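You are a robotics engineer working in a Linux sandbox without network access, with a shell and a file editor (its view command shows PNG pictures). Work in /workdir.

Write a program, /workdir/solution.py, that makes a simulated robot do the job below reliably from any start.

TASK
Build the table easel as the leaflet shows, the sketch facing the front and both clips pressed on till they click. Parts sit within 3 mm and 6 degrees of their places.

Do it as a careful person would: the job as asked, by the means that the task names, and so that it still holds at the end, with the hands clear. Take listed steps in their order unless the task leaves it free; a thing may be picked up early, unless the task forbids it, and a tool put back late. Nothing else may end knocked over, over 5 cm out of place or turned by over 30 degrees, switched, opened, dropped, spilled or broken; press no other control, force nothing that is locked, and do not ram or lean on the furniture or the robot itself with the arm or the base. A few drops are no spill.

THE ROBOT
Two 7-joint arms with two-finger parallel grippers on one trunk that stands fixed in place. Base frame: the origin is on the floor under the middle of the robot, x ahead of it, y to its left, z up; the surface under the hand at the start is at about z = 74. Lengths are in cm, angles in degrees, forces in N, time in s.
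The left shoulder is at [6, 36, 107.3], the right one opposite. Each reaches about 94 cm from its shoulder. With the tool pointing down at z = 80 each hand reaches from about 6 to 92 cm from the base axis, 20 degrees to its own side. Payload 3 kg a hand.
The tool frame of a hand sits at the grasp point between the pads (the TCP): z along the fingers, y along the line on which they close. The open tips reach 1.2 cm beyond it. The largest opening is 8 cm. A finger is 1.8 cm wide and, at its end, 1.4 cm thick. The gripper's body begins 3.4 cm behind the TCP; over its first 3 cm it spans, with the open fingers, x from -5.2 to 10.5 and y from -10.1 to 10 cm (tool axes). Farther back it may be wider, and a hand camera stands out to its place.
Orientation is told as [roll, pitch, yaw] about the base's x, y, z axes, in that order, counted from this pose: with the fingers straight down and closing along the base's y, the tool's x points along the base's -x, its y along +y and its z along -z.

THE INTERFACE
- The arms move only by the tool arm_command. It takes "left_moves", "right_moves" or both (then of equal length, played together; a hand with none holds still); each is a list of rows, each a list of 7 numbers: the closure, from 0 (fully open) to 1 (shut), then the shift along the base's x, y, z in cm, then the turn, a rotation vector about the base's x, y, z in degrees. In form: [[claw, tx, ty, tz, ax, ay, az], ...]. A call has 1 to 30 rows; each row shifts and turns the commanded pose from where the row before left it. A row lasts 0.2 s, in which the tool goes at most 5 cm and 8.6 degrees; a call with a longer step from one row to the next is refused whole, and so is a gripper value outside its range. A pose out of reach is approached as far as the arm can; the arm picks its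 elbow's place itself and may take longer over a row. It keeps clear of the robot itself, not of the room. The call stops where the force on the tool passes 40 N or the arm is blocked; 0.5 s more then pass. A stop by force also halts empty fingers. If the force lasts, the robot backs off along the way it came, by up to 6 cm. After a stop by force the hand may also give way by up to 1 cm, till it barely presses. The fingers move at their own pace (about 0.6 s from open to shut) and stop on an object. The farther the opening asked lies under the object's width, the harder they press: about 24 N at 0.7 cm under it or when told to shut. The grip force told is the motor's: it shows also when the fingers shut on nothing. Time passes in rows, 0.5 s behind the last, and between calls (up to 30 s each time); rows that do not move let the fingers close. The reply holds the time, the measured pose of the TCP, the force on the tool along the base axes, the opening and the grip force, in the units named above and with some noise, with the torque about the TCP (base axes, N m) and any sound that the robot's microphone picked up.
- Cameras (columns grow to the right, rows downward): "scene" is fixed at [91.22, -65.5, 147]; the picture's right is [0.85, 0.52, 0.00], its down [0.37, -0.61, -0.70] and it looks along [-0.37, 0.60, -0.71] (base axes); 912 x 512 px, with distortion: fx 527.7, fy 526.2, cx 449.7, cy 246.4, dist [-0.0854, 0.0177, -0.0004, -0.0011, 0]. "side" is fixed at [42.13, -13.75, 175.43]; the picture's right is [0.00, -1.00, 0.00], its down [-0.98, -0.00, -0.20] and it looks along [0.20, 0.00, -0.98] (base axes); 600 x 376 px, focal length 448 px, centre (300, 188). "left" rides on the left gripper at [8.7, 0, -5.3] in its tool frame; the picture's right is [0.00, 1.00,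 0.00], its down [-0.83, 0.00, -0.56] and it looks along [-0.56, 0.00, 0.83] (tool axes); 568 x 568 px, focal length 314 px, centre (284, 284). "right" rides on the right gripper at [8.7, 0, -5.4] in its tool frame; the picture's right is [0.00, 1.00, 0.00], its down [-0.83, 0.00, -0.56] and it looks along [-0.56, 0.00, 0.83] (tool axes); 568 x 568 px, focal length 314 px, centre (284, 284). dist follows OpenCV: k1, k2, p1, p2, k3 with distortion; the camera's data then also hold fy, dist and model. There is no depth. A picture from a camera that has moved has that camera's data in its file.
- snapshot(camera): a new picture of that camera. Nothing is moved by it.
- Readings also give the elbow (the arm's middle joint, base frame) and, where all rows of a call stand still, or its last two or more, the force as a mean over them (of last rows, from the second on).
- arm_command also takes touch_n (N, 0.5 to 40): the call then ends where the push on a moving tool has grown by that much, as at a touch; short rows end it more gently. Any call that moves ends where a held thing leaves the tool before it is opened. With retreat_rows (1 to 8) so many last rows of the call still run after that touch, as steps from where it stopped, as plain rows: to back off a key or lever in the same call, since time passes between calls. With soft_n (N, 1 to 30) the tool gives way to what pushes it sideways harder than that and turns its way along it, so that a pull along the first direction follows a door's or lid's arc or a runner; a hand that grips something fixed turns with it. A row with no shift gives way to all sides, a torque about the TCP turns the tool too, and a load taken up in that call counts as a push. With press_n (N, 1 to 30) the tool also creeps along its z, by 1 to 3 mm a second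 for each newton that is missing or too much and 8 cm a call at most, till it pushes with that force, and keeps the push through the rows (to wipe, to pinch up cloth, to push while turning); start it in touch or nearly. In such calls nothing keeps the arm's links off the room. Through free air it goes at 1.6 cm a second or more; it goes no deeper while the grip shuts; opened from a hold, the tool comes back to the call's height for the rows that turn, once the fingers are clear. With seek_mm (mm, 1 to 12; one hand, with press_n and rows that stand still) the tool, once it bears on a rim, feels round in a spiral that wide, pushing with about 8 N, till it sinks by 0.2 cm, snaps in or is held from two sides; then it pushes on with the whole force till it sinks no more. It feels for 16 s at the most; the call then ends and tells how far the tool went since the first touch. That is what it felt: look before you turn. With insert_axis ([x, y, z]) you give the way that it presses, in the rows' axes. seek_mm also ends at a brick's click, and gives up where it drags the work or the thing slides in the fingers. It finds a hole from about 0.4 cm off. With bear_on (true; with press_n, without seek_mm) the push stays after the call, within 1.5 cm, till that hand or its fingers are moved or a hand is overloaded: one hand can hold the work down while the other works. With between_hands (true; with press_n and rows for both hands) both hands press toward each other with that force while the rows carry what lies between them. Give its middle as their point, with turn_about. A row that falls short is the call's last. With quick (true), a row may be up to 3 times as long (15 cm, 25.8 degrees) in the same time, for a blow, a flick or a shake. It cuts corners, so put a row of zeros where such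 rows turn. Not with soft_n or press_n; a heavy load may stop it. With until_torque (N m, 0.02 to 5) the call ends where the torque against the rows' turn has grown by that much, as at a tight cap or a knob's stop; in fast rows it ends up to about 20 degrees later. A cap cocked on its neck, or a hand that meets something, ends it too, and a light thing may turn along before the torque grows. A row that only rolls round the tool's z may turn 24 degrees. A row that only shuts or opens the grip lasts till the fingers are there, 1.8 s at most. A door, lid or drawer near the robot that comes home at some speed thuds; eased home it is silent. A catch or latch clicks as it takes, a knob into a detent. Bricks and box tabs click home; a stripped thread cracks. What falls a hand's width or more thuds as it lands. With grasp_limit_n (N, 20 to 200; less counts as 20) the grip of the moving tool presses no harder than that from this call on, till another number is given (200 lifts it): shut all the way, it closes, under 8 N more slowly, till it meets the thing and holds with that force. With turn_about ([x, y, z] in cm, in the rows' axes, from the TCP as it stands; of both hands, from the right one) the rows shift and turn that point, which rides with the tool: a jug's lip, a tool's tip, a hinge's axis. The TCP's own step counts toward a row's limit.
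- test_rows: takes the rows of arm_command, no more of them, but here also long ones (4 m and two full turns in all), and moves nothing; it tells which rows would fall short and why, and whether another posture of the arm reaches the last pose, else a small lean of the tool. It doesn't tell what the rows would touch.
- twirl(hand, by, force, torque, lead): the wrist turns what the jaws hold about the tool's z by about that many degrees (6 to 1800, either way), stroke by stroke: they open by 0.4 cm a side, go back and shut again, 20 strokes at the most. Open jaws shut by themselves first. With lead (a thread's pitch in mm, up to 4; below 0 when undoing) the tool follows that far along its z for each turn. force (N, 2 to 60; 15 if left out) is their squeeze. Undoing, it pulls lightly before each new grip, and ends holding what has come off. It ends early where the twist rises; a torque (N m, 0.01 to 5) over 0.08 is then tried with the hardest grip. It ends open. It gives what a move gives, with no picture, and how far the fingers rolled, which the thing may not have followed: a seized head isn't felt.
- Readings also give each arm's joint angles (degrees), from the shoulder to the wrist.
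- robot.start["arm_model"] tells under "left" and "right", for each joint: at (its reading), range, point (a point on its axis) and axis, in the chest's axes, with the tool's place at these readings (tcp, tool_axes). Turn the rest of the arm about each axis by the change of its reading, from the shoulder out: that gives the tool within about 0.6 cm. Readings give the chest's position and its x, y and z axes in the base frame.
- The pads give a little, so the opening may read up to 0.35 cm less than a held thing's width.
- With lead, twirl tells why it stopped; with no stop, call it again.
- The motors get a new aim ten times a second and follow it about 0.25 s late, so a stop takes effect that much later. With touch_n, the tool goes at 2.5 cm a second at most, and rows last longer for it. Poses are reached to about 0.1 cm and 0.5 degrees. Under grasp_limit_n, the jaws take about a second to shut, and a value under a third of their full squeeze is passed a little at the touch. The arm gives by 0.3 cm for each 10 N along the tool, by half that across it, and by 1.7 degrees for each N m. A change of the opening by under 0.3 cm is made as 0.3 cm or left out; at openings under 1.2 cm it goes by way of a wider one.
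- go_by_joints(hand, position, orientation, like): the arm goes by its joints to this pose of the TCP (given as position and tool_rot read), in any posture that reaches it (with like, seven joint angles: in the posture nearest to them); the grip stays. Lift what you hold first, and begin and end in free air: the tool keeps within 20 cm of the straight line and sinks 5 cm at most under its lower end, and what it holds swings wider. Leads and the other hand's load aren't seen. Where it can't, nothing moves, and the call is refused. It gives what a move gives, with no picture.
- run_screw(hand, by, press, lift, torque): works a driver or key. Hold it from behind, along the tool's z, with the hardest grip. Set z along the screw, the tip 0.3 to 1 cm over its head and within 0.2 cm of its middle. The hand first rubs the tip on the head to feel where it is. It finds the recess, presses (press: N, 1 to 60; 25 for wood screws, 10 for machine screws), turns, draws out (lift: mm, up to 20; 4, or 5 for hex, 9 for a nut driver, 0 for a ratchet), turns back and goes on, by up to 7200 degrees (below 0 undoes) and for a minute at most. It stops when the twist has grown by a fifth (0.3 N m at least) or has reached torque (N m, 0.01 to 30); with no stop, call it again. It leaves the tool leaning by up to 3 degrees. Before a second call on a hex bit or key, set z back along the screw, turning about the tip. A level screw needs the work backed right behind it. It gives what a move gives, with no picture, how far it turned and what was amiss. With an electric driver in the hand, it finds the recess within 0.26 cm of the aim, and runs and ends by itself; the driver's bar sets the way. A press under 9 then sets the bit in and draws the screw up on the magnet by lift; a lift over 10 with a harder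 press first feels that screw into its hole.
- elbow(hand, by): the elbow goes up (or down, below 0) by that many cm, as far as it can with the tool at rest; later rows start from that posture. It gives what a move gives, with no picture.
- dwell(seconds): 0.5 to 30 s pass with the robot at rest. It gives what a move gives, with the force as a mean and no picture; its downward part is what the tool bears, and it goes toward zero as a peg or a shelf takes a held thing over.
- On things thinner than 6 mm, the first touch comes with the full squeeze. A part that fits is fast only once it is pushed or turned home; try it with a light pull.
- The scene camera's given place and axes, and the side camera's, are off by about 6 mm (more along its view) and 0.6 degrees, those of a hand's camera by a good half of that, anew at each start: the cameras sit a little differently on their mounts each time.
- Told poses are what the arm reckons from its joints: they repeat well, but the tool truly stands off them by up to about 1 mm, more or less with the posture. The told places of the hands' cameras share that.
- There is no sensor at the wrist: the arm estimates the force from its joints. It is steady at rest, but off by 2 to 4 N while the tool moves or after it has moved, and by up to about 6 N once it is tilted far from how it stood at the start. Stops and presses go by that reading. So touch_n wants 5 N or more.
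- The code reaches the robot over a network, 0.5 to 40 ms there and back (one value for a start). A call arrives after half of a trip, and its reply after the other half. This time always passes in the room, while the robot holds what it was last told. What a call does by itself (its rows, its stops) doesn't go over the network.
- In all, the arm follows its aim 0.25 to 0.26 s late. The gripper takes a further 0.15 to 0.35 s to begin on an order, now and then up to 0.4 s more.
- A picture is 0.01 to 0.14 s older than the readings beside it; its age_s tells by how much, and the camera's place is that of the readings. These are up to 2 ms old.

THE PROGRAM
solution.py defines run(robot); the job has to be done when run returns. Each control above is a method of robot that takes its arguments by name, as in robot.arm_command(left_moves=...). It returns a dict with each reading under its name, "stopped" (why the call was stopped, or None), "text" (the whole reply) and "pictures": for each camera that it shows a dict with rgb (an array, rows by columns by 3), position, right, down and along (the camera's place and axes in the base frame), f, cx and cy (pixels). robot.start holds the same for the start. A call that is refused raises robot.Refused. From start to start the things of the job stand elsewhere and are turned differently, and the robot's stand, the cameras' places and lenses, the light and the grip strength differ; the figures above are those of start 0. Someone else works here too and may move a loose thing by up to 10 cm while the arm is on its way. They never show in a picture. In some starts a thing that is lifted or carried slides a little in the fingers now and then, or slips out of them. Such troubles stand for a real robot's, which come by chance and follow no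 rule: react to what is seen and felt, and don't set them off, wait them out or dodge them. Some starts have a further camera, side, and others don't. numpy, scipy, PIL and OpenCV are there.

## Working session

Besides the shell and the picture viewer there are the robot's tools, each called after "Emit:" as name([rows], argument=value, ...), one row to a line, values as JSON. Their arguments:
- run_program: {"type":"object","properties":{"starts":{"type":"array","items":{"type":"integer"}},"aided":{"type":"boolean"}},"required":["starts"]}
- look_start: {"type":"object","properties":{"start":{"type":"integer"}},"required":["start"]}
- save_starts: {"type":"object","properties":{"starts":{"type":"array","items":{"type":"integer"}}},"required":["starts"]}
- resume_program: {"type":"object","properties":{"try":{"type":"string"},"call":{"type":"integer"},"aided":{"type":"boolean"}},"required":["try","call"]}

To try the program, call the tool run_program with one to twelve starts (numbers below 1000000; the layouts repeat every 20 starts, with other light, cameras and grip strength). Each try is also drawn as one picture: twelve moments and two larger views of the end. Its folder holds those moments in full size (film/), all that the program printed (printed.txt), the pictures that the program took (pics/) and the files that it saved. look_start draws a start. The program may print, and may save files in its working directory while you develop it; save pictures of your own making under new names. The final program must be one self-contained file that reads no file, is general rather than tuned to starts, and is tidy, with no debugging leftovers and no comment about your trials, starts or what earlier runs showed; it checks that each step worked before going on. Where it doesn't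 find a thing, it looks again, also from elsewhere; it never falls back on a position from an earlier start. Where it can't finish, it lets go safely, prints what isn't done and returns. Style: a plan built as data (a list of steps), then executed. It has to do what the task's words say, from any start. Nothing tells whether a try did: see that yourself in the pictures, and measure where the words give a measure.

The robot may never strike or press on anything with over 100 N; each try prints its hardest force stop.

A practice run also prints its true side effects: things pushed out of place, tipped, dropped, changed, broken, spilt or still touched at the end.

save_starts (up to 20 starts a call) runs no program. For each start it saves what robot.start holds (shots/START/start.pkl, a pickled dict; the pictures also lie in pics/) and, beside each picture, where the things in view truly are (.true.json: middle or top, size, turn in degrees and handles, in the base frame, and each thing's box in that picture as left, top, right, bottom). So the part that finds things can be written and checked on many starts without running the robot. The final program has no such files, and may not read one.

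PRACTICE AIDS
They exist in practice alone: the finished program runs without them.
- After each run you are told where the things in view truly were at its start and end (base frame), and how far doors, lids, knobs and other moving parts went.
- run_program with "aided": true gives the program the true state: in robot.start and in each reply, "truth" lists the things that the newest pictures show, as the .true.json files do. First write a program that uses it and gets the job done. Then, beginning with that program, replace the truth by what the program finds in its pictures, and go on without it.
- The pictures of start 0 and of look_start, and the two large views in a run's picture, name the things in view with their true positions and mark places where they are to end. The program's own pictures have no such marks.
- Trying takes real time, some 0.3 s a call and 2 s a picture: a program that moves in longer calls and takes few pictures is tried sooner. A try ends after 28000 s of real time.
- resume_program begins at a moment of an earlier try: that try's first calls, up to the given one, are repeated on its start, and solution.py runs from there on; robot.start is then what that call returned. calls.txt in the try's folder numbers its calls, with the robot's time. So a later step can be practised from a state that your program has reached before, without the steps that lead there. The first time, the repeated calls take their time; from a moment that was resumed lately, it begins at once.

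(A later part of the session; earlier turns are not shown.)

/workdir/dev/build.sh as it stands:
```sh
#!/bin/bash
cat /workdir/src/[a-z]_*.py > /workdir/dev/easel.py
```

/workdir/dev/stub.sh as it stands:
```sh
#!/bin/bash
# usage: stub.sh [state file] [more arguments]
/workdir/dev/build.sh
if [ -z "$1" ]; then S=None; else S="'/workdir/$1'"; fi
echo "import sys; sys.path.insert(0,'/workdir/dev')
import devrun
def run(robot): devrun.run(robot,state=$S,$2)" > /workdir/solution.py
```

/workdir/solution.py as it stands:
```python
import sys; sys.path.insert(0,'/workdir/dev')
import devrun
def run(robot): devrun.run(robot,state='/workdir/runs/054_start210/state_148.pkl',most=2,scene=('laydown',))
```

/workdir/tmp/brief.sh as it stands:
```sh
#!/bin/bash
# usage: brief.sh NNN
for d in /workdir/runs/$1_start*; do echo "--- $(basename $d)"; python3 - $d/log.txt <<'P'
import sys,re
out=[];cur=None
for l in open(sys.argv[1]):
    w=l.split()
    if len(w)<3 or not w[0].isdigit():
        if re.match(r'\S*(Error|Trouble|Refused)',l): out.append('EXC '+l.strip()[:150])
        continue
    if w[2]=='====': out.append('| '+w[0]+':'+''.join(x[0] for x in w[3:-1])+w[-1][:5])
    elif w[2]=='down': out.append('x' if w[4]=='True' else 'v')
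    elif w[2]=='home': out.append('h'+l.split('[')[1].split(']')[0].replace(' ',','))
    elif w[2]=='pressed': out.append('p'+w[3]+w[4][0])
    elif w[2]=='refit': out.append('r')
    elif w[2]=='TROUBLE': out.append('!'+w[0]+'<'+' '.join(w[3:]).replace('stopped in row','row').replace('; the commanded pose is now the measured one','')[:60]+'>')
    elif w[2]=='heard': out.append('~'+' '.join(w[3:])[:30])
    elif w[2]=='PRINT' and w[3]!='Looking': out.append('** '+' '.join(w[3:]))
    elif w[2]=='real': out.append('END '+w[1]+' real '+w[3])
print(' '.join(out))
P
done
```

Emit:
resume_program(try="054_start210", call=148, aided=true)

```text
start 210: the program ran to its end; ended at 426 s after 98 calls; force stops 0; side effects: none; picture: runs/055_start210/film.png
truly, at the start (base frame, cm): easel base middle [49.1, 9.9, 75.0], turned 114.0 degrees; easel side middle [54.3, 38.6, 82.1], turned -90.0 degrees; easel side middle [54.3, 30.6, 82.1], turned -90.0 degrees; cross rail middle [29.2, 22.0, 75.4], turned 71.0 degrees; cross rail middle [39.3, 34.5, 76.2], turned -90.0 degrees; pencil ledge middle [32.5, 2.5, 75.1], turned -92.0 degrees; drawing board middle [47.7, -19.5, 82.2], turned -91.0 degrees; stump cup middle [33.4, -11.1, 77.0], turned 67.0 degrees; board clip middle [40.6, -15.3, 77.9], turned -91.0 degrees; board clip middle [40.3, -23.3, 77.9], turned -91.0 degrees; slotted rack middle [49.3, 34.6, 74.9], turned -90.0 degrees; easel leaflet middle [75.4, -2.0, 87.3], turned -83.0 degrees; board holder middle [43.6, -19.4, 76.0], turned -91.0 degrees; eraser pack middle [57.0, -37.0, 74.9], turned -83.0 degrees
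truly, at the end (base frame, cm): easel base middle [49.1, 9.9, 75.0], turned 114.0 degrees; easel side middle [47.8, 13.2, 82.3], turned 113.0 degrees; easel side middle [52.5, 2.1, 82.3], turned 114.0 degrees; cross rail middle [29.2, 22.0, 75.4], turned 71.0 degrees; cross rail middle [39.3, 34.5, 76.2], turned -90.0 degrees; pencil ledge middle [32.5, 2.5, 75.1], turned -92.0 degrees; drawing board middle [47.7, -19.5, 82.2], turned -91.0 degrees; stump cup middle [33.4, -11.1, 77.0], turned 67.0 degrees; board clip middle [40.6, -15.3, 77.9], turned -91.0 degrees; board clip middle [40.3, -23.3, 77.9], turned -91.0 degrees; slotted rack middle [49.3, 34.6, 74.9], turned -90.0 degrees; easel leaflet middle [75.4, -2.0, 87.3], turned -83.0 degrees; board holder middle [43.6, -19.4, 76.0], turned -91.0 degrees
truly, parts that move: brown mailer left lid wing turns from 90 (shut) to 0 (open) degrees: 0 at the start, 0 to 0 on the way, 0 at the end; brown mailer lid turns from 90 (shut) to 0 (open) degrees: -0 at the start, -0 to -0 on the way, -0 at the end; brown mailer tuck flap turns from 90 (shut) to 0 (open) degrees: -0 at the start, -0 to -0 on the way, -0 at the end; brown mailer left outer wall turns from 90 (shut) to 0 (open) degrees: -0 at the start, -0 to -0 on the way, -0 at the end; brown mailer left back ear turns from 90 (shut) to 0 (open) degrees: 0 at the start, 0 to 0 on the way, 0 at the end; brown mailer left inner wall turns from 90 (shut) to 0 (open) degrees: 0 at the start, 0 to 0 on the way, 0 at the end; brown mailer left wall top turns from 90 (shut) to 0 (open) degrees: 0 at the start, 0 to 0 on the way, 0 at the end; brown mailer front wall turns from 90 (shut) to 0 (open) degrees: 0 at the start, 0 to 0 on the way, 0 at the end
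```

```bash
cd /workdir; grep -v "^ *[0-9]* [0-9]*s *\(measure\|at \|seeking\)" runs/055_start210/log.txt | cut -c1-170 | head -40; dev/stub.sh
```

```text
157 294s laid [78 31.2] [77.98 31.22 74.5]
157 294s PRINT Looking again, because resumed.
157 294s TROUBLE resumed
190 338s reconsider side 0.78 0.78
190 338s   seated left side [-0.03 -0.02 -0.02 -0.06 -0.08 0.1]
190 338s ==== right side
190 338s way right side hand over left [-1.16 -3.96 1.8] 3.6 37.02 [66.31 5.28 96.03] [0 0.7 12.3]
196 362s relocate side 1 0.99 297 [-0.09 -0.02 -0.01] [-0.05 -0.01 -0.02]
199 367s relocate side 1 0.96 306 [0.03 -0.01 0.02] [0.07 0.13 -0.09]
201 370s gripped 3.51 22.2 [0.2 1.7 -1.2]
206 376s refit side 0.43 (0.95 249) [0.02 -0.01 0.08] [-0.08 -4.44 -0.27]
209 381s relocate side 0.96 0.98 145 [0.03 0.09 0.06] [-0.22 0.05 0.2]
212 384s relocate side 0.97 0.96 163 [0.02 -0.04 0.13] [0.36 -0.33 -0.54]
214 387s gripped 0.87 21.9 [-0.7 -0.6 -3.3]
219 396s ==== right side
219 396s way right side put in right [0 0.7 12.3] 0.9 7.39 [47.63 13.1 74.9] None
226 410s watcher [25.07 -2.96 15.33] 60.28
232 413s rim 1.2 0 [0 0]
235 418s down -0.35 False [1.06] [[0.07 -0.01]] [-2.9 -1 4.1]
239 421s home 0 [-0.07] [[-0.01 -0.06]] [-2.6 1 2.9] 0
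246 426s released 0.9 [0.01 -0.01 -0.05 0.21 0.03 -0.1]
246 426s TRUE les [-0.01 0 0] ris [0.04 -0.15 0] lor [21.57 8.57 -2.58] tor [21.57 11.17 -12.98] lel [2.38 22.12 -3.82] bob [-23.87 13.54 -4.62] lec [-11.67 16.11 -15.62]
246 426s real 191.5
```

Emit:
run_program(starts=[212,213,214,215,216,217,218,219,220,223,230,235], aided=true)

```text
start 212: the program ran to its end; ended at 570 s after 463 calls; force stops 0; side effects: none; picture: runs/056_start212/film.png
truly, at the start (base frame, cm): easel base middle [54.6, 3.5, 75.0], turned -92.0 degrees; easel side middle [66.7, 35.0, 82.1], turned -87.0 degrees; easel side middle [67.0, 27.0, 82.1], turned -87.0 degrees; cross rail middle [56.9, 30.6, 76.2], turned -87.0 degrees; cross rail middle [40.8, 10.6, 75.4], turned -111.0 degrees; pencil ledge middle [47.0, -16.2, 75.1], turned -27.0 degrees; drawing board middle [71.2, -25.5, 82.2], turned -110.0 degrees; stump cup middle [72.4, 5.6, 77.0], turned -140.0 degrees; board clip middle [65.8, -19.3, 77.9], turned -110.0 degrees; board clip middle [63.1, -26.8, 77.9], turned -110.0 degrees; slotted rack middle [61.9, 30.8, 74.9], turned -87.0 degrees; board holder middle [67.5, -24.1, 76.0], turned -110.0 degrees; eraser pack middle [67.0, -42.0, 74.9], turned -83.0 degrees; brown mailer left inner wall middle [49.6, -46.6, 74.1], turned to 0.0 degrees (shut 90.0, open 0.0); brown mailer left wall top middle [49.6, -49.5, 74.1], turned to 0.0 degrees (shut 90.0, open 0.0); brown mailer left back ear middle [58.0, -52.9, 74.1], turned to 0.0 degrees (shut 90.0, open 0.0)
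truly, at the end (base frame, cm): easel base middle [54.6, 3.5, 75.0], turned -91.0 degrees; easel side middle [54.8, 12.0, 82.3], turned -92.0 degrees; easel side middle [54.5, 0.0, 82.3], turned -91.0 degrees; cross rail middle [56.8, 5.9, 88.4], turned -91.0 degrees; cross rail middle [59.4, 5.9, 78.0], turned -92.0 degrees; pencil ledge middle [50.6, 6.1, 78.9], turned -91.0 degrees; drawing board middle [54.0, 6.1, 86.8], turned -91.0 degrees; stump cup middle [57.4, -5.8, 77.8], turned 179.0 degrees; board clip middle [56.6, 11.5, 93.5], turned -92.0 degrees; board clip middle [56.3, 0.5, 93.5], turned -91.0 degrees; slotted rack middle [61.9, 30.8, 74.9], turned -87.0 degrees; brown mailer left inner wall middle [49.6, -46.6, 74.1], turned to 0.0 degrees (shut 90.0, open 0.0)
truly, parts that move: brown mailer left inner wall turns from 90 (shut) to 0 (open) degrees: 0 at the start, 0 to 0 on the way, 0 at the end; brown mailer left wall top turns from 90 (shut) to 0 (open) degrees: 0 at the start, 0 to 0 on the way, 0 at the end; brown mailer left back ear turns from 90 (shut) to 0 (open) degrees: 0 at the start, 0 to 0 on the way, 0 at the end; brown mailer left outer wall turns from 90 (shut) to 0 (open) degrees: -0 at the start, -0 to -0 on the way, -0 at the end; brown mailer left front ear turns from 90 (shut) to 0 (open) degrees: -0 at the start, -0 to -0 on the way, -0 at the end; brown mailer front wall turns from 90 (shut) to 0 (open) degrees: 0 at the start, 0 to 0 on the way, 0 at the end
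The easel is built.

start 213: the program ran to its end; ended at 1131 s after 496 calls; force stops 0; side effects: none; picture: runs/056_start213/film.png
truly, at the start (base frame, cm): easel base middle [52.0, -8.6, 75.0], turned 78.0 degrees; easel side middle [59.1, 19.8, 82.1], turned -88.0 degrees; easel side middle [59.4, 11.8, 82.1], turned -88.0 degrees; cross rail middle [49.3, 15.4, 76.2], turned -88.0 degrees; cross rail middle [35.7, 16.5, 75.4], turned 114.0 degrees; pencil ledge middle [36.6, -17.5, 75.1], turned -95.0 degrees; drawing board middle [59.6, -35.2, 82.2], turned -57.0 degrees; stump cup middle [40.5, -41.2, 77.0], turned 50.0 degrees; board clip middle [51.4, -35.8, 77.9], turned -57.0 degrees; board clip middle [55.8, -42.5, 77.9], turned -57.0 degrees; slotted rack middle [54.3, 15.6, 74.9], turned -88.0 degrees; board holder middle [56.2, -37.4, 76.0], turned -57.0 degrees; easel leaflet middle [80.9, -20.0, 87.3], turned -98.0 degrees; eraser pack middle [62.0, -57.0, 74.9], turned -83.0 degrees; brown mailer left inner wall middle [44.6, -61.6, 74.1], turned to 0.0 degrees (shut 90.0, open 0.0); brown mailer left wall top middle [44.6, -64.5, 74.1], turned to 0.0 degrees (shut 90.0, open 0.0)
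truly, at the end (base frame, cm): easel base middle [52.0, -8.6, 75.0], turned 78.0 degrees; easel side middle [59.1, 19.8, 82.1], turned -88.0 degrees; easel side middle [59.4, 11.8, 82.1], turned -88.0 degrees; cross rail middle [49.3, 15.4, 76.2], turned -88.0 degrees; cross rail middle [35.7, 16.5, 75.4], turned 114.0 degrees; pencil ledge middle [36.6, -17.5, 75.1], turned -95.0 degrees; drawing board middle [59.6, -35.2, 82.2], turned -57.0 degrees; stump cup middle [40.5, -41.2, 77.0], turned 50.0 degrees; board clip middle [51.4, -35.8, 77.9], turned -57.0 degrees; board clip middle [55.8, -42.5, 77.9], turned -57.0 degrees; slotted rack middle [54.3, 15.6, 74.9], turned -88.0 degrees; board holder middle [56.2, -37.4, 76.0], turned -57.0 degrees
truly, parts that move: brown mailer left inner wall turns from 90 (shut) to 0 (open) degrees: 0 at the start, 0 to 0 on the way, 0 at the end; brown mailer left wall top turns from 90 (shut) to 0 (open) degrees: 0 at the start, 0 to 0 on the way, 0 at the end; brown mailer left front ear turns from 90 (shut) to 0 (open) degrees: -0 at the start, -0 to -0 on the way, -0 at the end; brown mailer left outer wall turns from 90 (shut) to 0 (open) degrees: -0 at the start, -0 to -0 on the way, -0 at the end; brown mailer left back ear turns from 90 (shut) to 0 (open) degrees: 0 at the start, 0 to 0 on the way, 0 at the end; brown mailer front wall turns from 90 (shut) to 0 (open) degrees: 0 at the start, 0 to 0 on the way, 0 at the end; brown mailer back wall turns from 90 (shut) to 0 (open) degrees: -0 at the start, -0 to -0 on the way, -0 at the end; brown mailer left lid wing turns from 90 (shut) to 0 (open) degrees: 0 at the start, 0 to 0 on the way, 0 at the end
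Not done: left side, right side, low rail, top rail, ledge, board, left clip, right clip, cup.

start 214: the program ran to its end; ended at 584 s after 458 calls; force stops 0; side effects: none; picture: runs/056_start214/film.png
truly, at the start (base frame, cm): easel base middle [54.8, -4.8, 75.0], turned 26.0 degrees; easel side middle [55.9, 24.0, 82.1], turned -88.0 degrees; easel side middle [56.1, 16.0, 82.1], turned -88.0 degrees; cross rail middle [46.0, 19.7, 76.2], turned -88.0 degrees; cross rail middle [41.0, 19.6, 76.2], turned -88.0 degrees; pencil ledge middle [35.4, -4.0, 75.1], turned -98.0 degrees; drawing board middle [58.5, -31.2, 82.2], turned -89.0 degrees; stump cup middle [37.2, -34.7, 77.0], turned -8.0 degrees; board clip middle [51.2, -27.2, 77.9], turned -89.0 degrees; board clip middle [51.3, -35.2, 77.9], turned -89.0 degrees; slotted rack middle [51.0, 19.9, 74.9], turned -88.0 degrees; board holder middle [54.5, -31.2, 76.0], turned -89.0 degrees; easel leaflet middle [83.1, -9.1, 87.3], turned -86.0 degrees; eraser pack middle [62.0, -52.0, 74.9], turned -83.0 degrees
truly, at the end (base frame, cm): easel base middle [54.8, -4.8, 75.0], turned 26.0 degrees; easel side middle [57.9, -3.2, 82.3], turned 26.0 degrees; easel side middle [47.1, -8.5, 82.3], turned 26.0 degrees; cross rail middle [50.4, -1.6, 78.0], turned 26.0 degrees; cross rail middle [51.6, -4.0, 88.4], turned 26.0 degrees; pencil ledge middle [54.3, -9.5, 78.9], turned 26.0 degrees; drawing board middle [52.9, -6.4, 86.8], turned 26.0 degrees; stump cup middle [61.7, 2.0, 77.8], turned 26.0 degrees; board clip middle [56.7, -1.8, 93.5], turned 26.0 degrees; board clip middle [46.9, -6.6, 93.5], turned 26.0 degrees; slotted rack middle [51.0, 19.9, 74.9], turned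 -88.0 degrees; board holder middle [54.4, -31.2, 76.0], turned -89.0 degrees
truly, parts that move: brown mailer left front ear turns from 90 (shut) to 0 (open) degrees: -0 at the start, -0 to -0 on the way, -0 at the end; brown mailer left inner wall turns from 90 (shut) to 0 (open) degrees: 0 at the start, 0 to 0 on the way, 0 at the end; brown mailer left wall top turns from 90 (shut) to 0 (open) degrees: 0 at the start, 0 to 0 on the way, 0 at the end; brown mailer left outer wall turns from 90 (shut) to 0 (open) degrees: -0 at the start, -0 to -0 on the way, -0 at the end; brown mailer left back ear turns from 90 (shut) to 0 (open) degrees: 0 at the start, 0 to 0 on the way, 0 at the end; brown mailer front wall turns from 90 (shut) to 0 (open) degrees: 0 at the start, 0 to 0 on the way, 0 at the end
The easel is built.

start 215: the program ran to its end; ended at 647 s after 480 calls; force stops 0; side effects: none; picture: runs/056_start215/film.png
truly, at the start (base frame, cm): easel base middle [61.8, 3.3, 75.0], turned 96.0 degrees; easel side middle [69.0, 30.2, 82.1], turned -90.0 degrees; easel side middle [69.0, 22.2, 82.1], turned -90.0 degrees; cross rail middle [44.8, 27.1, 75.4], turned 54.0 degrees; cross rail middle [45.6, 7.6, 75.4], turned 61.0 degrees; pencil ledge middle [48.9, -19.7, 75.1], turned -167.0 degrees; drawing board middle [71.6, -29.2, 82.2], turned -85.0 degrees; stump cup middle [79.0, -14.8, 77.0], turned 41.0 degrees; board clip middle [64.1, -25.7, 77.9], turned -85.0 degrees; board clip middle [64.8, -33.7, 77.9], turned -85.0 degrees; board holder middle [67.6, -29.5, 76.0], turned -85.0 degrees; slotted rack middle [64.0, 26.2, 74.9], turned -90.0 degrees; eraser pack middle [72.0, -47.0, 74.9], turned -83.0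 degrees; brown mailer left inner wall middle [54.6, -51.6, 74.1], turned to 0.0 degrees (shut 90.0, open 0.0); brown mailer left wall top middle [54.6, -54.5, 74.1], turned to 0.0 degrees (shut 90.0, open 0.0); brown mailer left outer wall middle [54.6, -57.5, 74.1], turned to -0.0 degrees (shut 90.0, open 0.0)
truly, at the end (base frame, cm): easel base middle [61.8, 3.3, 75.0], turned 96.0 degrees; easel side middle [61.5, 6.9, 82.3], turned 96.0 degrees; easel side middle [62.8, -5.1, 82.3], turned 96.0 degrees; cross rail middle [59.9, 0.7, 88.4], turned -84.0 degrees; cross rail middle [57.4, 0.4, 78.0], turned 96.0 degrees; pencil ledge middle [66.1, 1.3, 78.9], turned 96.0 degrees; drawing board middle [62.7, 1.0, 86.8], turned 96.0 degrees; stump cup middle [57.9, 12.2, 77.8], turned 6.0 degrees; board clip middle [59.7, 6.2, 93.5], turned -84.0 degrees; board clip middle [60.9, -4.7, 93.5], turned 96.0 degrees; slotted rack middle [64.0, 26.2, 74.9], turned -90.0 degrees
truly, parts that move: brown mailer left inner wall turns from 90 (shut) to 0 (open) degrees: 0 at the start, 0 to 0 on the way, 0 at the end; brown mailer left wall top turns from 90 (shut) to 0 (open) degrees: 0 at the start, 0 to 0 on the way, 0 at the end; brown mailer left outer wall turns from 90 (shut) to 0 (open) degrees: -0 at the start, -0 to -0 on the way, -0 at the end; brown mailer left front ear turns from 90 (shut) to 0 (open) degrees: -0 at the start, -0 to -0 on the way, -0 at the end; brown mailer front wall turns from 90 (shut) to 0 (open) degrees: 0 at the start, 0 to 0 on the way, 0 at the end; brown mailer left back ear turns from 90 (shut) to 0 (open) degrees: 0 at the start, 0 to 0 on the way, 0 at the end; brown mailer left lid wing turns from 90 (shut) to 0 (open)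 degrees: 0 at the start, 0 to 0 on the way, 0 at the end
The easel is built.

start 216: the program ran to its end; ended at 661 s after 526 calls; force stops 0; side effects: none; picture: runs/056_start216/film.png
truly, at the start (base frame, cm): easel base middle [56.5, 10.1, 75.0], turned -50.0 degrees; easel side middle [57.5, 38.5, 82.1], turned -90.0 degrees; easel side middle [57.5, 30.5, 82.1], turned -90.0 degrees; cross rail middle [59.7, 43.8, 75.4], turned -178.0 degrees; cross rail middle [35.8, 32.1, 75.4], turned 76.0 degrees; pencil ledge middle [34.9, 10.0, 75.1], turned -82.0 degrees; drawing board middle [65.5, -19.1, 82.2], turned -89.0 degrees; stump cup middle [49.9, -9.0, 77.0], turned -46.0 degrees; board clip middle [58.2, -15.2, 77.9], turned -89.0 degrees; board clip middle [58.4, -23.2, 77.9], turned -89.0 degrees; board holder middle [61.5, -19.2, 76.0], turned -89.0 degrees; slotted rack middle [52.5, 34.5, 74.9], turned -90.0 degrees; eraser pack middle [62.0, -37.0, 74.9], turned -83.0 degrees; easel leaflet middle [86.0, 3.2, 87.3], turned -94.0 degrees; brown mailer left inner wall middle [44.6, -41.6, 74.1], turned to 0.0 degrees (shut 90.0, open 0.0); brown mailer left wall top middle [44.6, -44.5, 74.1], turned to 0.0 degrees (shut 90.0, open 0.0)
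truly, at the end (base frame, cm): easel base middle [56.5, 10.1, 75.0], turned -50.0 degrees; easel side middle [51.0, 16.5, 82.3], turned -50.0 degrees; easel side middle [58.7, 7.3, 82.3], turned -50.0 degrees; cross rail middle [56.5, 13.3, 88.4], turned -50.0 degrees; cross rail middle [58.5, 15.0, 78.0], turned 130.0 degrees; pencil ledge middle [51.8, 9.3, 78.9], turned -50.0 degrees; drawing board middle [54.4, 11.5, 86.8], turned -50.0 degrees; stump cup middle [64.7, 4.9, 77.8], turned 40.0 degrees; board clip middle [52.7, 17.2, 93.5], turned -50.0 degrees; board clip middle [59.8, 8.8, 93.5], turned -50.0 degrees; slotted rack middle [52.5, 34.5, 74.9], turned -90.0 degrees; brown mailer left inner wall middle [44.6, -41.6, 74.1], turned to 0.0 degrees (shut 90.0, open 0.0); board holder middle [61.5, -19.2, 76.0], turned -89.0 degrees; brown mailer left wall top middle [44.6, -44.5, 74.1], turned to 0.0 degrees (shut 90.0, open 0.0); eraser pack middle [62.0, -37.0, 74.9], turned -83.0 degrees; brown mailer left outer wall middle [44.6, -47.5, 74.1], turned to -0.0 degrees (shut 90.0, open 0.0)
truly, parts that move: brown mailer left inner wall turns from 90 (shut) to 0 (open) degrees: 0 at the start, 0 to 0 on the way, 0 at the end; brown mailer left wall top turns from 90 (shut) to 0 (open) degrees: 0 at the start, 0 to 0 on the way, 0 at the end; brown mailer left outer wall turns from 90 (shut) to 0 (open) degrees: -0 at the start, -0 to -0 on the way, -0 at the end; brown mailer left lid wing turns from 90 (shut) to 0 (open) degrees: 0 at the start, 0 to 0 on the way, 0 at the end; brown mailer left back ear turns from 90 (shut) to 0 (open) degrees: 0 at the start, 0 to 0 on the way, 0 at the end; brown mailer front wall turns from 90 (shut) to 0 (open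) degrees: 0 at the start, 0 to 0 on the way, 0 at the end; brown mailer left front ear turns from 90 (shut) to 0 (open) degrees: -0 at the start, -0 to -0 on the way, -0 at the end; brown mailer right front ear turns from 90 (shut) to 0 (open) degrees: -0 at the start, -0 to -0 on the way, -0 at the end
The easel is built.

start 217: the program ran to its end; ended at 593 s after 454 calls; force stops 0; side effects: none; picture: runs/056_start217/film.png
truly, at the start (base frame, cm): easel base middle [63.1, 0.3, 75.0], turned -87.0 degrees; easel side middle [68.9, 29.2, 82.1], turned -89.0 degrees; easel side middle [69.1, 21.2, 82.1], turned -89.0 degrees; cross rail middle [45.7, 22.6, 75.4], turned -99.0 degrees; cross rail middle [54.0, 24.8, 76.2], turned -89.0 degrees; pencil ledge middle [41.5, -1.2, 75.1], turned 96.0 degrees; drawing board middle [66.2, -26.7, 82.2], turned -86.0 degrees; stump cup middle [48.6, -0.9, 77.0], turned -173.0 degrees; board clip middle [58.7, -23.2, 77.9], turned -86.0 degrees; board clip middle [59.3, -31.2, 77.9], turned -86.0 degrees; board holder middle [62.2, -26.9, 76.0], turned -86.0 degrees; slotted rack middle [64.0, 25.0, 74.9], turned -89.0 degrees; eraser pack middle [72.0, -47.0, 74.9], turned -83.0 degrees; brown mailer left inner wall middle [54.6, -51.6, 74.1], turned to 0.0 degrees (shut 90.0, open 0.0); brown mailer left wall top middle [54.6, -54.5, 74.1], turned to 0.0 degrees (shut 90.0, open 0.0); brown mailer left outer wall middle [54.6, -57.5, 74.1], turned to -0.0 degrees (shut 90.0, open 0.0)
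truly, at the end (base frame, cm): easel base middle [63.1, 0.3, 75.0], turned -87.0 degrees; easel side middle [62.5, 8.8, 82.3], turned -87.0 degrees; easel side middle [63.2, -3.2, 82.3], turned -87.0 degrees; cross rail middle [67.7, 3.0, 78.0], turned -87.0 degrees; cross rail middle [65.1, 2.9, 88.4], turned -87.0 degrees; pencil ledge middle [58.9, 2.6, 78.9], turned -87.0 degrees; drawing board middle [62.3, 2.8, 86.8], turned -87.0 degrees; stump cup middle [66.6, -8.7, 77.8], turned -86.0 degrees; board clip middle [64.3, 8.4, 93.5], turned -87.0 degrees; board clip middle [65.0, -2.5, 93.5], turned -87.0 degrees; board holder middle [62.2, -26.9, 76.0], turned -86.0 degrees; slotted rack middle [63.9, 25.0, 74.9], turned -89.0 degrees
truly, parts that move: brown mailer left inner wall turns from 90 (shut) to 0 (open) degrees: 0 at the start, 0 to 0 on the way, 0 at the end; brown mailer left wall top turns from 90 (shut) to 0 (open) degrees: 0 at the start, 0 to 0 on the way, 0 at the end; brown mailer left outer wall turns from 90 (shut) to 0 (open) degrees: -0 at the start, -0 to -0 on the way, -0 at the end; brown mailer left front ear turns from 90 (shut) to 0 (open) degrees: -0 at the start, -0 to -0 on the way, -0 at the end; brown mailer front wall turns from 90 (shut) to 0 (open) degrees: 0 at the start, 0 to 0 on the way, 0 at the end; brown mailer left back ear turns from 90 (shut) to 0 (open) degrees: 0 at the start, 0 to 0 on the way, 0 at the end
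The easel is built.

start 218: the program ran to its end; ended at 741 s after 565 calls; force stops 0; side effects: none; picture: runs/056_start218/film.png
truly, at the start (base frame, cm): easel base middle [59.2, 1.6, 75.0], turned -177.0 degrees; easel side middle [65.9, 28.3, 82.1], turned -84.0 degrees; easel side middle [66.7, 20.3, 82.1], turned -84.0 degrees; cross rail middle [56.4, 23.2, 76.2], turned -84.0 degrees; cross rail middle [42.0, 22.1, 75.4], turned 113.0 degrees; pencil ledge middle [40.7, -2.0, 75.1], turned -100.0 degrees; drawing board middle [69.2, -20.0, 82.2], turned -93.0 degrees; stump cup middle [40.1, -29.5, 77.0], turned -37.0 degrees; board clip middle [62.3, -15.6, 77.9], turned -93.0 degrees; board clip middle [61.8, -23.6, 77.9], turned -93.0 degrees; slotted rack middle [61.3, 23.8, 74.9], turned -84.0 degrees; board holder middle [65.2, -19.7, 76.0], turned -93.0 degrees; eraser pack middle [67.0, -47.0, 74.9], turned -83.0 degrees; brown mailer left inner wall middle [49.6, -51.6, 74.1], turned to 0.0 degrees (shut 90.0, open 0.0); brown mailer left wall top middle [49.6, -54.5, 74.1], turned to 0.0 degrees (shut 90.0, open 0.0)
truly, at the end (base frame, cm): easel base middle [59.2, 1.6, 75.0], turned -177.0 degrees; easel side middle [67.7, 2.2, 82.3], turned -177.0 degrees; easel side middle [55.7, 1.5, 82.3], turned -177.0 degrees; cross rail middle [62.0, -3.0, 78.0], turned 3.0 degrees; cross rail middle [61.8, -0.4, 88.4], turned 3.0 degrees; pencil ledge middle [61.4, 5.8, 78.9], turned -177.0 degrees; drawing board middle [61.7, 2.4, 86.8], turned -177.0 degrees; stump cup middle [50.1, -1.8, 77.8], turned -87.0 degrees; board clip middle [67.3, 0.3, 93.5], turned -177.0 degrees; board clip middle [56.3, -0.3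, 93.5], turned -177.0 degrees; slotted rack middle [61.3, 23.8, 74.9], turned -84.0 degrees; board holder middle [65.2, -19.7, 76.0], turned -93.0 degrees
truly, parts that move: brown mailer left inner wall turns from 90 (shut) to 0 (open) degrees: 0 at the start, 0 to 0 on the way, 0 at the end; brown mailer left wall top turns from 90 (shut) to 0 (open) degrees: 0 at the start, 0 to 0 on the way, 0 at the end; brown mailer left front ear turns from 90 (shut) to 0 (open) degrees: -0 at the start, -0 to -0 on the way, -0 at the end; brown mailer left outer wall turns from 90 (shut) to 0 (open) degrees: -0 at the start, -0 to -0 on the way, -0 at the end; brown mailer front wall turns from 90 (shut) to 0 (open) degrees: 0 at the start, 0 to 0 on the way, 0 at the end; brown mailer left lid wing turns from 90 (shut) to 0 (open) degrees: 0 at the start, 0 to 0 on the way, 0 at the end; brown mailer left back ear turns from 90 (shut) to 0 (open) degrees: 0 at the start, 0 to 0 on the way, 0 at the end
The easel is built.

start 219: the program ran to its end; ended at 664 s after 507 calls; force stops 0; side effects: none; picture: runs/056_start219/film.png
truly, at the start (base frame, cm): easel base middle [46.7, -0.7, 75.0], turned -91.0 degrees; easel side middle [54.7, 27.2, 82.1], turned -91.0 degrees; easel side middle [54.5, 19.2, 82.1], turned -91.0 degrees; cross rail middle [44.6, 23.3, 76.2], turned -91.0 degrees; cross rail middle [33.2, 8.9, 75.4], turned -74.0 degrees; pencil ledge middle [36.0, -17.6, 75.1], turned -9.0 degrees; drawing board middle [60.1, -31.1, 82.2], turned -107.0 degrees; stump cup middle [29.5, -5.3, 77.0], turned -163.0 degrees; board clip middle [54.4, -25.1, 77.9], turned -107.0 degrees; board clip middle [52.0, -32.7, 77.9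], turned -107.0 degrees; easel leaflet middle [78.5, 2.9, 87.3], turned -87.0 degrees; board holder middle [56.3, -29.9, 76.0], turned -107.0 degrees; slotted rack middle [49.6, 23.3, 74.9], turned -91.0 degrees; eraser pack middle [57.0, -47.0, 74.9], turned -83.0 degrees; brown mailer left inner wall middle [39.6, -51.6, 74.1], turned to 0.0 degrees (shut 90.0, open 0.0); brown mailer left wall top middle [39.6, -54.5, 74.1], turned to 0.0 degrees (shut 90.0, open 0.0)
truly, at the end (base frame, cm): easel base middle [46.7, -0.7, 75.0], turned -91.0 degrees; easel side middle [46.8, 7.8, 82.3], turned -91.0 degrees; easel side middle [46.6, -4.2, 82.3], turned -91.0 degrees; cross rail middle [48.9, 1.8, 88.4], turned -91.0 degrees; cross rail middle [51.5, 1.7, 78.0], turned -91.0 degrees; pencil ledge middle [42.7, 1.8, 78.9], turned -91.0 degrees; drawing board middle [46.1, 1.8, 86.8], turned -91.0 degrees; stump cup middle [49.6, -9.9, 77.8], turned 179.0 degrees; board clip middle [48.6, 7.3, 93.5], turned -91.0 degrees; board clip middle [48.4, -3.7, 93.5], turned -91.0 degrees; slotted rack middle [49.6, 23.3, 74.9], turned -91.0 degrees; board holder middle [56.2, -29.9, 76.0], turned -107.0 degrees
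truly, parts that move: brown mailer left inner wall turns from 90 (shut) to 0 (open) degrees: 0 at the start, 0 to 0 on the way, 0 at the end; brown mailer left wall top turns from 90 (shut) to 0 (open) degrees: 0 at the start, 0 to 0 on the way, 0 at the end; brown mailer left outer wall turns from 90 (shut) to 0 (open) degrees: -0 at the start, -0 to -0 on the way, -0 at the end; brown mailer left front ear turns from 90 (shut) to 0 (open) degrees: -0 at the start, -0 to -0 on the way, -0 at the end; brown mailer left back ear turns from 90 (shut) to 0 (open) degrees: 0 at the start, 0 to 0 on the way, 0 at the end; brown mailer left lid wing turns from 90 (shut) to 0 (open) degrees: 0 at the start, 0 to 0 on the way, 0 at the end
The easel is built.

start 220: the program ran to its end; ended at 664 s after 555 calls; force stops 0; side effects: none; picture: runs/056_start220/film.png
truly, at the start (base frame, cm): easel base middle [58.1, -7.3, 75.0], turned -90.0 degrees; easel side middle [69.9, 24.7, 82.1], turned -85.0 degrees; easel side middle [70.6, 16.7, 82.1], turned -85.0 degrees; cross rail middle [46.0, 14.5, 75.4], turned -108.0 degrees; cross rail middle [65.1, 7.4, 75.4], turned 6.0 degrees; pencil ledge middle [46.8, -13.2, 75.1], turned 94.0 degrees; drawing board middle [72.6, -37.3, 82.2], turned -98.0 degrees; stump cup middle [53.0, -28.1, 77.0], turned 114.0 degrees; board clip middle [66.1, -32.3, 77.9], turned -98.0 degrees; board clip middle [64.9, -40.2, 77.9], turned -98.0 degrees; board holder middle [68.6, -36.7, 76.0], turned -98.0 degrees; brown mailer left inner wall middle [54.6, -56.6, 74.1], turned to 0.0 degrees (shut 90.0, open 0.0); brown mailer left wall top middle [54.6, -59.5, 74.1], turned to 0.0 degrees (shut 90.0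, open 0.0); eraser pack middle [72.0, -52.0, 74.9], turned -83.0 degrees; brown mailer left outer wall middle [54.6, -62.5, 74.1], turned to -0.0 degrees (shut 90.0, open 0.0); brown mailer left front ear middle [46.1, -62.9, 74.1], turned to -0.0 degrees (shut 90.0, open 0.0)
truly, at the end (base frame, cm): easel base middle [58.1, -7.3, 75.0], turned -90.0 degrees; easel side middle [58.1, 1.2, 82.3], turned -90.0 degrees; easel side middle [58.0, -10.8, 82.3], turned -90.0 degrees; cross rail middle [62.8, -4.8, 78.0], turned -90.0 degrees; cross rail middle [60.2, -4.8, 88.4], turned 90.0 degrees; pencil ledge middle [54.0, -4.7, 78.9], turned -90.0 degrees; drawing board middle [57.4, -4.7, 86.8], turned -90.0 degrees; stump cup middle [61.0, -16.4, 77.8], turned 90.0 degrees; board clip middle [59.9, 0.7, 93.5], turned -90.0 degrees; board clip middle [59.8, -10.3, 93.5], turned -90.0 degrees
truly, parts that move: brown mailer left inner wall turns from 90 (shut) to 0 (open) degrees: 0 at the start, 0 to 0 on the way, 0 at the end; brown mailer left wall top turns from 90 (shut) to 0 (open) degrees: 0 at the start, 0 to 0 on the way, 0 at the end; brown mailer left outer wall turns from 90 (shut) to 0 (open) degrees: -0 at the start, -0 to -0 on the way, -0 at the end; brown mailer left front ear turns from 90 (shut) to 0 (open) degrees: -0 at the start, -0 to -0 on the way, -0 at the end; brown mailer front wall turns from 90 (shut) to 0 (open) degrees: 0 at the start, 0 to 0 on the way, 0 at the end; brown mailer left back ear turns from 90 (shut) to 0 (open) degrees: 0 at the start, 0 to 0 on the way, 0 at the end; brown mailer left lid wing turns from 90 (shut) to 0 (open) degrees: 0 at the start, 0 to 0 on the way, 0 at the end
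The easel is built.

start 223: the program ran to its end; ended at 696 s after 531 calls; force stops 0; side effects: none; picture: runs/056_start223/film.png
truly, at the start (base frame, cm): easel base middle [65.5, 0.0, 75.0], turned -90.0 degrees; easel side middle [74.5, 26.9, 82.1], turned -98.0 degrees; easel side middle [73.4, 19.0, 82.1], turned -98.0 degrees; cross rail middle [50.6, 16.2, 74.4], turned -91.0 degrees; cross rail middle [54.3, 20.9, 74.4], turned 87.0 degrees; pencil ledge middle [61.3, -27.6, 75.1], turned 91.0 degrees; drawing board middle [81.4, -29.4, 82.2], turned -93.0 degrees; stump cup middle [85.9, 1.8, 77.0], turned 13.0 degrees; board clip middle [74.4, -25.1, 77.9], turned -93.0 degrees; board clip middle [74.0, -33.1, 77.9], turned -93.0 degrees; board holder middle [77.4, -29.2, 76.0], turned -93.0 degrees; brown mailer left inner wall middle [59.6, -51.6, 74.1], turned to 0.0 degrees (shut 90.0, open 0.0); brown mailer left wall top middle [59.6, -54.5, 74.1], turned to 0.0 degrees (shut 90.0, open 0.0); eraser pack middle [77.0, -47.0, 74.9], turned -83.0 degrees; slotted rack middle [69.0, 23.6, 74.9], turned -98.0 degrees; brown mailer left outer wall middle [59.6, -57.5, 74.1], turned to -0.0 degrees (shut 90.0, open 0.0)
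truly, at the end (base frame, cm): easel base middle [65.5, 0.0, 75.0], turned -90.0 degrees; easel side middle [65.4, 8.5, 82.3], turned -90.0 degrees; easel side middle [65.5, -3.5, 82.3], turned -90.0 degrees; cross rail middle [70.2, 2.5, 78.0], turned -90.0 degrees; cross rail middle [67.6, 2.5, 88.4], turned -90.0 degrees; pencil ledge middle [61.4, 2.5, 78.9], turned -90.0 degrees; drawing board middle [64.8, 2.5, 86.8], turned -90.0 degrees; stump cup middle [68.5, -9.2, 77.8], turned 90.0 degrees; board clip middle [67.2, 8.0, 93.5], turned -90.0 degrees; board clip middle [67.3, -3.0, 93.5], turned -90.0 degrees
truly, parts that move: brown mailer left inner wall turns from 90 (shut) to 0 (open) degrees: 0 at the start, 0 to 0 on the way, 0 at the end; brown mailer left wall top turns from 90 (shut) to 0 (open) degrees: 0 at the start, 0 to 0 on the way, 0 at the end; brown mailer left outer wall turns from 90 (shut) to 0 (open) degrees: -0 at the start, -0 to -0 on the way, -0 at the end; brown mailer left front ear turns from 90 (shut) to 0 (open) degrees: -0 at the start, -0 to -0 on the way, -0 at the end; brown mailer left back ear turns from 90 (shut) to 0 (open) degrees: 0 at the start, 0 to 0 on the way, 0 at the end; brown mailer front wall turns from 90 (shut) to 0 (open) degrees: 0 at the start, 0 to 0 on the way, 0 at the end; brown mailer left lid wing turns from 90 (shut) to 0 (open) degrees: 0 at the start, 0 to 0 on the way, 0 at the end
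The easel is built.

start 230: the program ran to its end; ended at 664 s after 481 calls; force stops 0; side effects: none; picture: runs/056_start230/film.png
truly, at the start (base frame, cm): easel base middle [49.1, 10.0, 75.0], turned 114.0 degrees; easel side middle [54.2, 38.7, 82.1], turned -90.0 degrees; easel side middle [54.3, 30.7, 82.1], turned -90.0 degrees; cross rail middle [29.2, 22.0, 75.4], turned 71.0 degrees; cross rail middle [39.3, 34.5, 76.2], turned -90.0 degrees; pencil ledge middle [32.5, 2.5, 75.1], turned -92.0 degrees; drawing board middle [47.7, -19.5, 82.2], turned -91.0 degrees; stump cup middle [33.4, -11.1, 77.0], turned 67.0 degrees; board clip middle [40.6, -15.3, 77.9], turned -91.0 degrees; board clip middle [40.4, -23.3, 77.9], turned -91.0 degrees; board holder middle [43.7, -19.4, 76.0], turned -91.0 degrees; easel leaflet middle [75.4, -1.9, 87.3], turned -83.0 degrees; slotted rack middle [49.3, 34.6, 74.9], turned -90.0 degrees; eraser pack middle [57.0, -37.0, 74.9], turned -83.0 degrees; brown mailer left inner wall middle [39.6, -41.6, 74.1], turned to 0.0 degrees (shut 90.0, open 0.0)
truly, at the end (base frame, cm): easel base middle [49.1, 10.0, 75.0], turned 114.0 degrees; easel side middle [47.8, 13.2, 82.3], turned 113.0 degrees; easel side middle [52.6, 2.2, 82.3], turned 114.0 degrees; cross rail middle [45.8, 5.8, 78.0], turned 114.0 degrees; cross rail middle [48.2, 6.8, 88.4], turned -66.0 degrees; pencil ledge middle [53.9, 9.3, 78.9], turned 114.0 degrees; drawing board middle [50.8, 7.8, 86.8], turned 114.0 degrees; stump cup middle [42.7, 17.1, 77.8], turned 114.0 degrees; board clip middle [46.4, 11.9, 93.5], turned -66.0 degrees; board clip middle [50.8, 1.8, 93.5], turned 114.0 degrees; board holder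 middle [43.7, -19.4, 76.0], turned -92.0 degrees; slotted rack middle [49.3, 34.6, 74.9], turned -90.0 degrees; eraser pack middle [57.0, -37.0, 74.9], turned -83.0 degrees; brown mailer left inner wall middle [39.6, -41.6, 74.1], turned to 0.0 degrees (shut 90.0, open 0.0); brown mailer left wall top middle [39.6, -44.5, 74.1], turned to 0.0 degrees (shut 90.0, open 0.0)
truly, parts that move: brown mailer left inner wall turns from 90 (shut) to 0 (open) degrees: 0 at the start, 0 to 0 on the way, 0 at the end; brown mailer left wall top turns from 90 (shut) to 0 (open) degrees: 0 at the start, 0 to 0 on the way, 0 at the end; brown mailer left back ear turns from 90 (shut) to 0 (open) degrees: 0 at the start, 0 to 0 on the way, 0 at the end; brown mailer left lid wing turns from 90 (shut) to 0 (open) degrees: 0 at the start, 0 to 0 on the way, 0 at the end; brown mailer front wall turns from 90 (shut) to 0 (open) degrees: 0 at the start, 0 to 0 on the way, 0 at the end; brown mailer left outer wall turns from 90 (shut) to 0 (open) degrees: -0 at the start, -0 to -0 on the way, -0 at the end; brown mailer left front ear turns from 90 (shut) to 0 (open) degrees: -0 at the start, -0 to -0 on the way, -0 at the end; brown mailer back wall turns from 90 (shut) to 0 (open) degrees: -0 at the start, -0 to -0 on the way, -0 at the end
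The easel is built.

start 235: the program ran to its end; ended at 623 s after 461 calls; force stops 0; side effects: none; picture: runs/056_start235/film.png
truly, at the start (base frame, cm): easel base middle [61.8, 3.4, 75.0], turned 96.0 degrees; easel side middle [68.9, 30.2, 82.1], turned -90.0 degrees; easel side middle [69.0, 22.2, 82.1], turned -90.0 degrees; cross rail middle [44.7, 27.1, 75.4], turned 54.0 degrees; cross rail middle [45.6, 7.6, 75.4], turned 61.0 degrees; pencil ledge middle [48.9, -19.6, 75.1], turned -167.0 degrees; drawing board middle [71.6, -29.1, 82.2], turned -85.0 degrees; stump cup middle [79.0, -14.8, 77.0], turned 41.0 degrees; board clip middle [64.1, -25.7, 77.9], turned -85.0 degrees; board clip middle [64.8, -33.7, 77.9], turned -85.0 degrees; board holder middle [67.6, -29.4, 76.0], turned -85.0 degrees; slotted rack middle [63.9, 26.2, 74.9], turned -90.0 degrees; eraser pack middle [72.0, -47.0, 74.9], turned -83.0 degrees; brown mailer left inner wall middle [54.6, -51.6, 74.1], turned to 0.0 degrees (shut 90.0, open 0.0); brown mailer left wall top middle [54.6, -54.5, 74.1], turned to 0.0 degrees (shut 90.0, open 0.0); brown mailer left outer wall middle [54.6, -57.5, 74.1], turned to -0.0 degrees (shut 90.0, open 0.0)
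truly, at the end (base frame, cm): easel base middle [61.8, 3.4, 75.0], turned 96.0 degrees; easel side middle [61.5, 6.8, 82.3], turned 96.0 degrees; easel side middle [62.8, -5.1, 82.3], turned 96.0 degrees; cross rail middle [60.0, 0.6, 88.4], turned -84.0 degrees; cross rail middle [57.4, 0.4, 78.0], turned -84.0 degrees; pencil ledge middle [66.1, 1.2, 78.9], turned 96.0 degrees; drawing board middle [62.7, 1.0, 86.8], turned 96.0 degrees; stump cup middle [57.8, 12.2, 77.8], turned 6.0 degrees; board clip middle [59.7, 6.2, 93.5], turned -84.0 degrees; board clip middle [60.9, -4.7, 93.5], turned 96.0 degrees; slotted rack middle [63.9, 26.2, 74.9], turned -90.0 degrees
truly, parts that move: brown mailer left inner wall turns from 90 (shut) to 0 (open) degrees: 0 at the start, 0 to 0 on the way, 0 at the end; brown mailer left wall top turns from 90 (shut) to 0 (open) degrees: 0 at the start, 0 to 0 on the way, 0 at the end; brown mailer left outer wall turns from 90 (shut) to 0 (open) degrees: -0 at the start, -0 to -0 on the way, -0 at the end; brown mailer front wall turns from 90 (shut) to 0 (open) degrees: 0 at the start, 0 to 0 on the way, 0 at the end; brown mailer left back ear turns from 90 (shut) to 0 (open) degrees: 0 at the start, 0 to 0 on the way, 0 at the end; brown mailer left lid wing turns from 90 (shut) to 0 (open) degrees: 0 at the start, 0 to 0 on the way, 0 at the end; brown mailer left front ear turns from 90 (shut) to 0 (open) degrees: -0 at the start, -0 to -0 on the way, -0 at the end
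The easel is built.
```

```bash
cd /workdir; tmp/brief.sh 056 | sed 's/ h[-0-9.,]* / /g; s/~snap //g' | cut -c1-500; cut -c1-150 runs/056_start213/log.txt | head -90
```

```text
--- 056_start212
| 24:rside v | 63:lside v | 101:lrail v v v v | 154:trail v v v v v | 212:ledge v v v | 260:board r v r | 298:lclip v v p18T | 343:rclip v v p18T | 397:cup v ** The easel is built. END 570s real 1150.26
--- 056_start213
| 100:lside !100<the side is not to be seen> | 198:lside !198<the side is not to be seen> | 296:lside !296<the side is not to be seen> | 394:lside !394<the side is not to be seen> ** Not done: left side, right side, low rail, top rail, ledge, board, left clip, right clip, cup. END 1131s real 1833.55
--- 056_start214
| 24:lside v | 63:rside v | 101:lrail v v v v | 154:trail v v v v | 207:ledge v v | 250:board v | 288:rclip v v p18T | 339:lclip v v p18T | 391:cup r v ** The easel is built. END 584s real 1140.54
--- 056_start215
| 24:lside v | 63:rside v | 101:lrail v v v v | 154:trail v v v v v | 215:ledge v v | 259:board v | 297:rclip v x x r v p18T r | 361:lclip v v p18T r | 413:cup v r r ** The easel is built. END 648s real 1257.61
--- 056_start216
| 39:rside r v | 75:lside v | 113:lrail v v v v v | 174:trail x v v v x v x x v v | 273:ledge v v v | 324:board r v r | 363:lclip r v v p18T | 415:rclip r v v p18T | 460:cup v ** The easel is built. END 661s real 1328.33
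--- 056_start217
| 24:rside v | 63:lside v | 101:lrail v v v v | 154:trail v v v v | 207:ledge v v | 252:board v | 292:lclip r v v p18T | 337:rclip v v p18T | 388:cup v ** The easel is built. END 593s real 1151.84
--- 056_start218
| 24:rside v | 62:lside v | 100:lrail v v v v | 153:trail v v v v | 206:ledge r v v | 249:board r v | 288:lclip v v p18T | 339:rclip v r v p18T | 396:cup !418<row 14 (right hand): the held thing left the tool> | 457:cup | 485:cup | 501:cup r v ** The easel is built. END 741s real 1433.07
--- 056_start219
| 66:rside v | 103:lside v | 141:lrail v v v v | 194:trail v v v v v | 255:ledge v v | 298:board v | 337:lclip v v p18T | 382:rclip v v p18T | 439:cup v ** The easel is built. END 664s real 1306.34
--- 056_start220
| 24:rside r r v | 63:lside v | 101:lrail v v v x v v v v | 186:trail v v v x v | 247:ledge r | 269:ledge v v | 310:board r v | 349:lclip r v x v v v x v v p18T | 442:rclip v v p18T | 487:cup v ** The easel is built. END 664s real 1352.32
--- 056_start223
| 24:rside | 47:rside v | 85:lside v | 123:lrail | 152:lrail r v v v v v | 201:trail | 231:trail v v v v | 272:ledge v v | 316:board v r | 354:lclip r v v p18T | 408:rclip v v p18T | 465:cup v ** The easel is built. END 696s real 1353.21
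--- 056_start230
| 24:lside v | 64:rside v | 104:lrail v v v v | 157:trail r v v v v | 210:ledge | 231:ledge r v v h-0.02,0.02 | 277:board v | 316:rclip v v p18T | 361:lclip v v p18T | 415:cup v r ** The easel is built. END 664s real 1258.57
--- 056_start235
| 24:lside v | 63:rside v | 101:lrail v v v v | 154:trail v v v v | 207:ledge v v | 252:board r v | 291:rclip v v p18T r | 339:lclip v v p18T r r | 394:cup r v ** The easel is built. END 623s real 1223.18
24 26s seeking base 0 False 0
24 26s seeking base 8 False 0.94
24 26s found base 0.94 [52.05 -8.57 74.93] [0 0 1]
24 26s seeking rack 0 False 0
24 26s seeking rack 8 False 0.35
24 26s seeking holder 0 False 0
24 26s seeking holder 8 False 0.57
24 26s found holder 0.57 [56.27 -37.55 76.14] [0 0 1]
24 26s seeking side 2 False 0
24 26s seeking side 14 False 0.37
24 26s seeking side 2 True 0.37
24 26s seeking side 0 True 0.37
24 26s seeking side 8 True 0.37
24 26s seeking side 2 False 0
24 26s seeking side 14 False 0.37
24 26s seeking side 2 True 0.37
24 26s seeking side 0 True 0.37
24 26s seeking side 8 True 0.37
24 26s seeking board 3 False 0.76
24 26s found board 0.76 [59.61 -35.3 82.41] [0 0 1]
24 26s seeking clip 4 False 0.9
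24 26s found clip 0.9 [51.38 -35.93 78.04] [0 0.01 1]
24 26s seeking clip 3 False 0.86
24 26s found clip 0.86 [55.79 -42.64 78.04] [0 0 1]
24 26s seeking ledge 1 False 0.18
24 26s seeking ledge 14 False 0.78
24 26s found ledge 0.78 [36.61 -17.56 75.11] [0 0 1]
24 26s seeking rail 2 False 0
24 26s seeking rail 14 False 0.85
24 26s found rail 0.85 [35.57 16.66 75.56] [0 0.02 1]
24 26s seeking rail 2 False 0
24 26s seeking rail 14 False 0.4
24 26s seeking rail 2 True 0.76
24 26s found rail 0.76 [49.13 15.51 76.46] [0.03 0.09 1]
24 26s seeking cup 1 False 0
24 26s seeking cup 14 False 0.85
24 26s found cup 0.85 [40.45 -41.35 76.98] [0 0 1]
24 26s seeking rack 0 False 0
24 26s seeking rack 8 False 0.41
24 26s seeking side 2 False 0
24 26s seeking side 14 False 0.33
24 26s seeking side 2 True 0.33
24 26s seeking side 0 True 0.33
24 26s seeking side 8 True 0.33
24 26s seeking side 2 False 0
24 26s seeking side 14 False 0.33
24 26s seeking side 2 True 0.33
24 26s seeking side 0 True 0.33
24 26s seeking side 8 True 0.33
56 93s seeking rack 0 False 0
56 93s seeking rack 8 False 0.44
56 93s seeking side 2 False 0
56 93s seeking side 14 False 0.3
56 93s seeking side 2 True 0.3
56 93s seeking side 0 True 0.3
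56 93s seeking side 8 True 0.3
56 93s seeking side 2 False 0
56 93s seeking side 14 False 0.3
56 93s seeking side 2 True 0.3
56 93s seeking side 0 True 0.3
56 93s seeking side 8 True 0.3
68 131s seeking rack 0 False 0
68 131s seeking rack 8 False 0.45
68 131s seeking side 2 False 0
68 131s seeking side 14 False 0.26
68 131s seeking side 2 True 0.26
68 131s seeking side 0 True 0.26
68 131s seeking side 8 True 0.26
68 131s seeking side 2 False 0
68 131s seeking side 14 False 0.26
68 131s seeking side 2 True 0.26
68 131s seeking side 0 True 0.26
68 131s seeking side 8 True 0.26
100 198s seeking rack 0 False 0
100 198s seeking rack 8 False 0.45
100 198s seeking side 2 False 0
100 198s seeking side 14 False 0.26
100 198s seeking side 2 True 0.26
100 198s seeking side 0 True 0.26
100 198s seeking side 8 True 0.26
100 198s seeking side 2 False 0
100 198s seeking side 14 False 0.26
100 198s seeking side 2 True 0.26
100 198s seeking side 0 True 0.26
100 198s seeking side 8 True 0.26
100 198s ==== left side
100 198s PRINT Looking again, because the side is not to be seen.
100 198s TROUBLE the side is not to be seen
122 256s seeking rack 0 False 0
122 256s seeking rack 8 False 0.41
```

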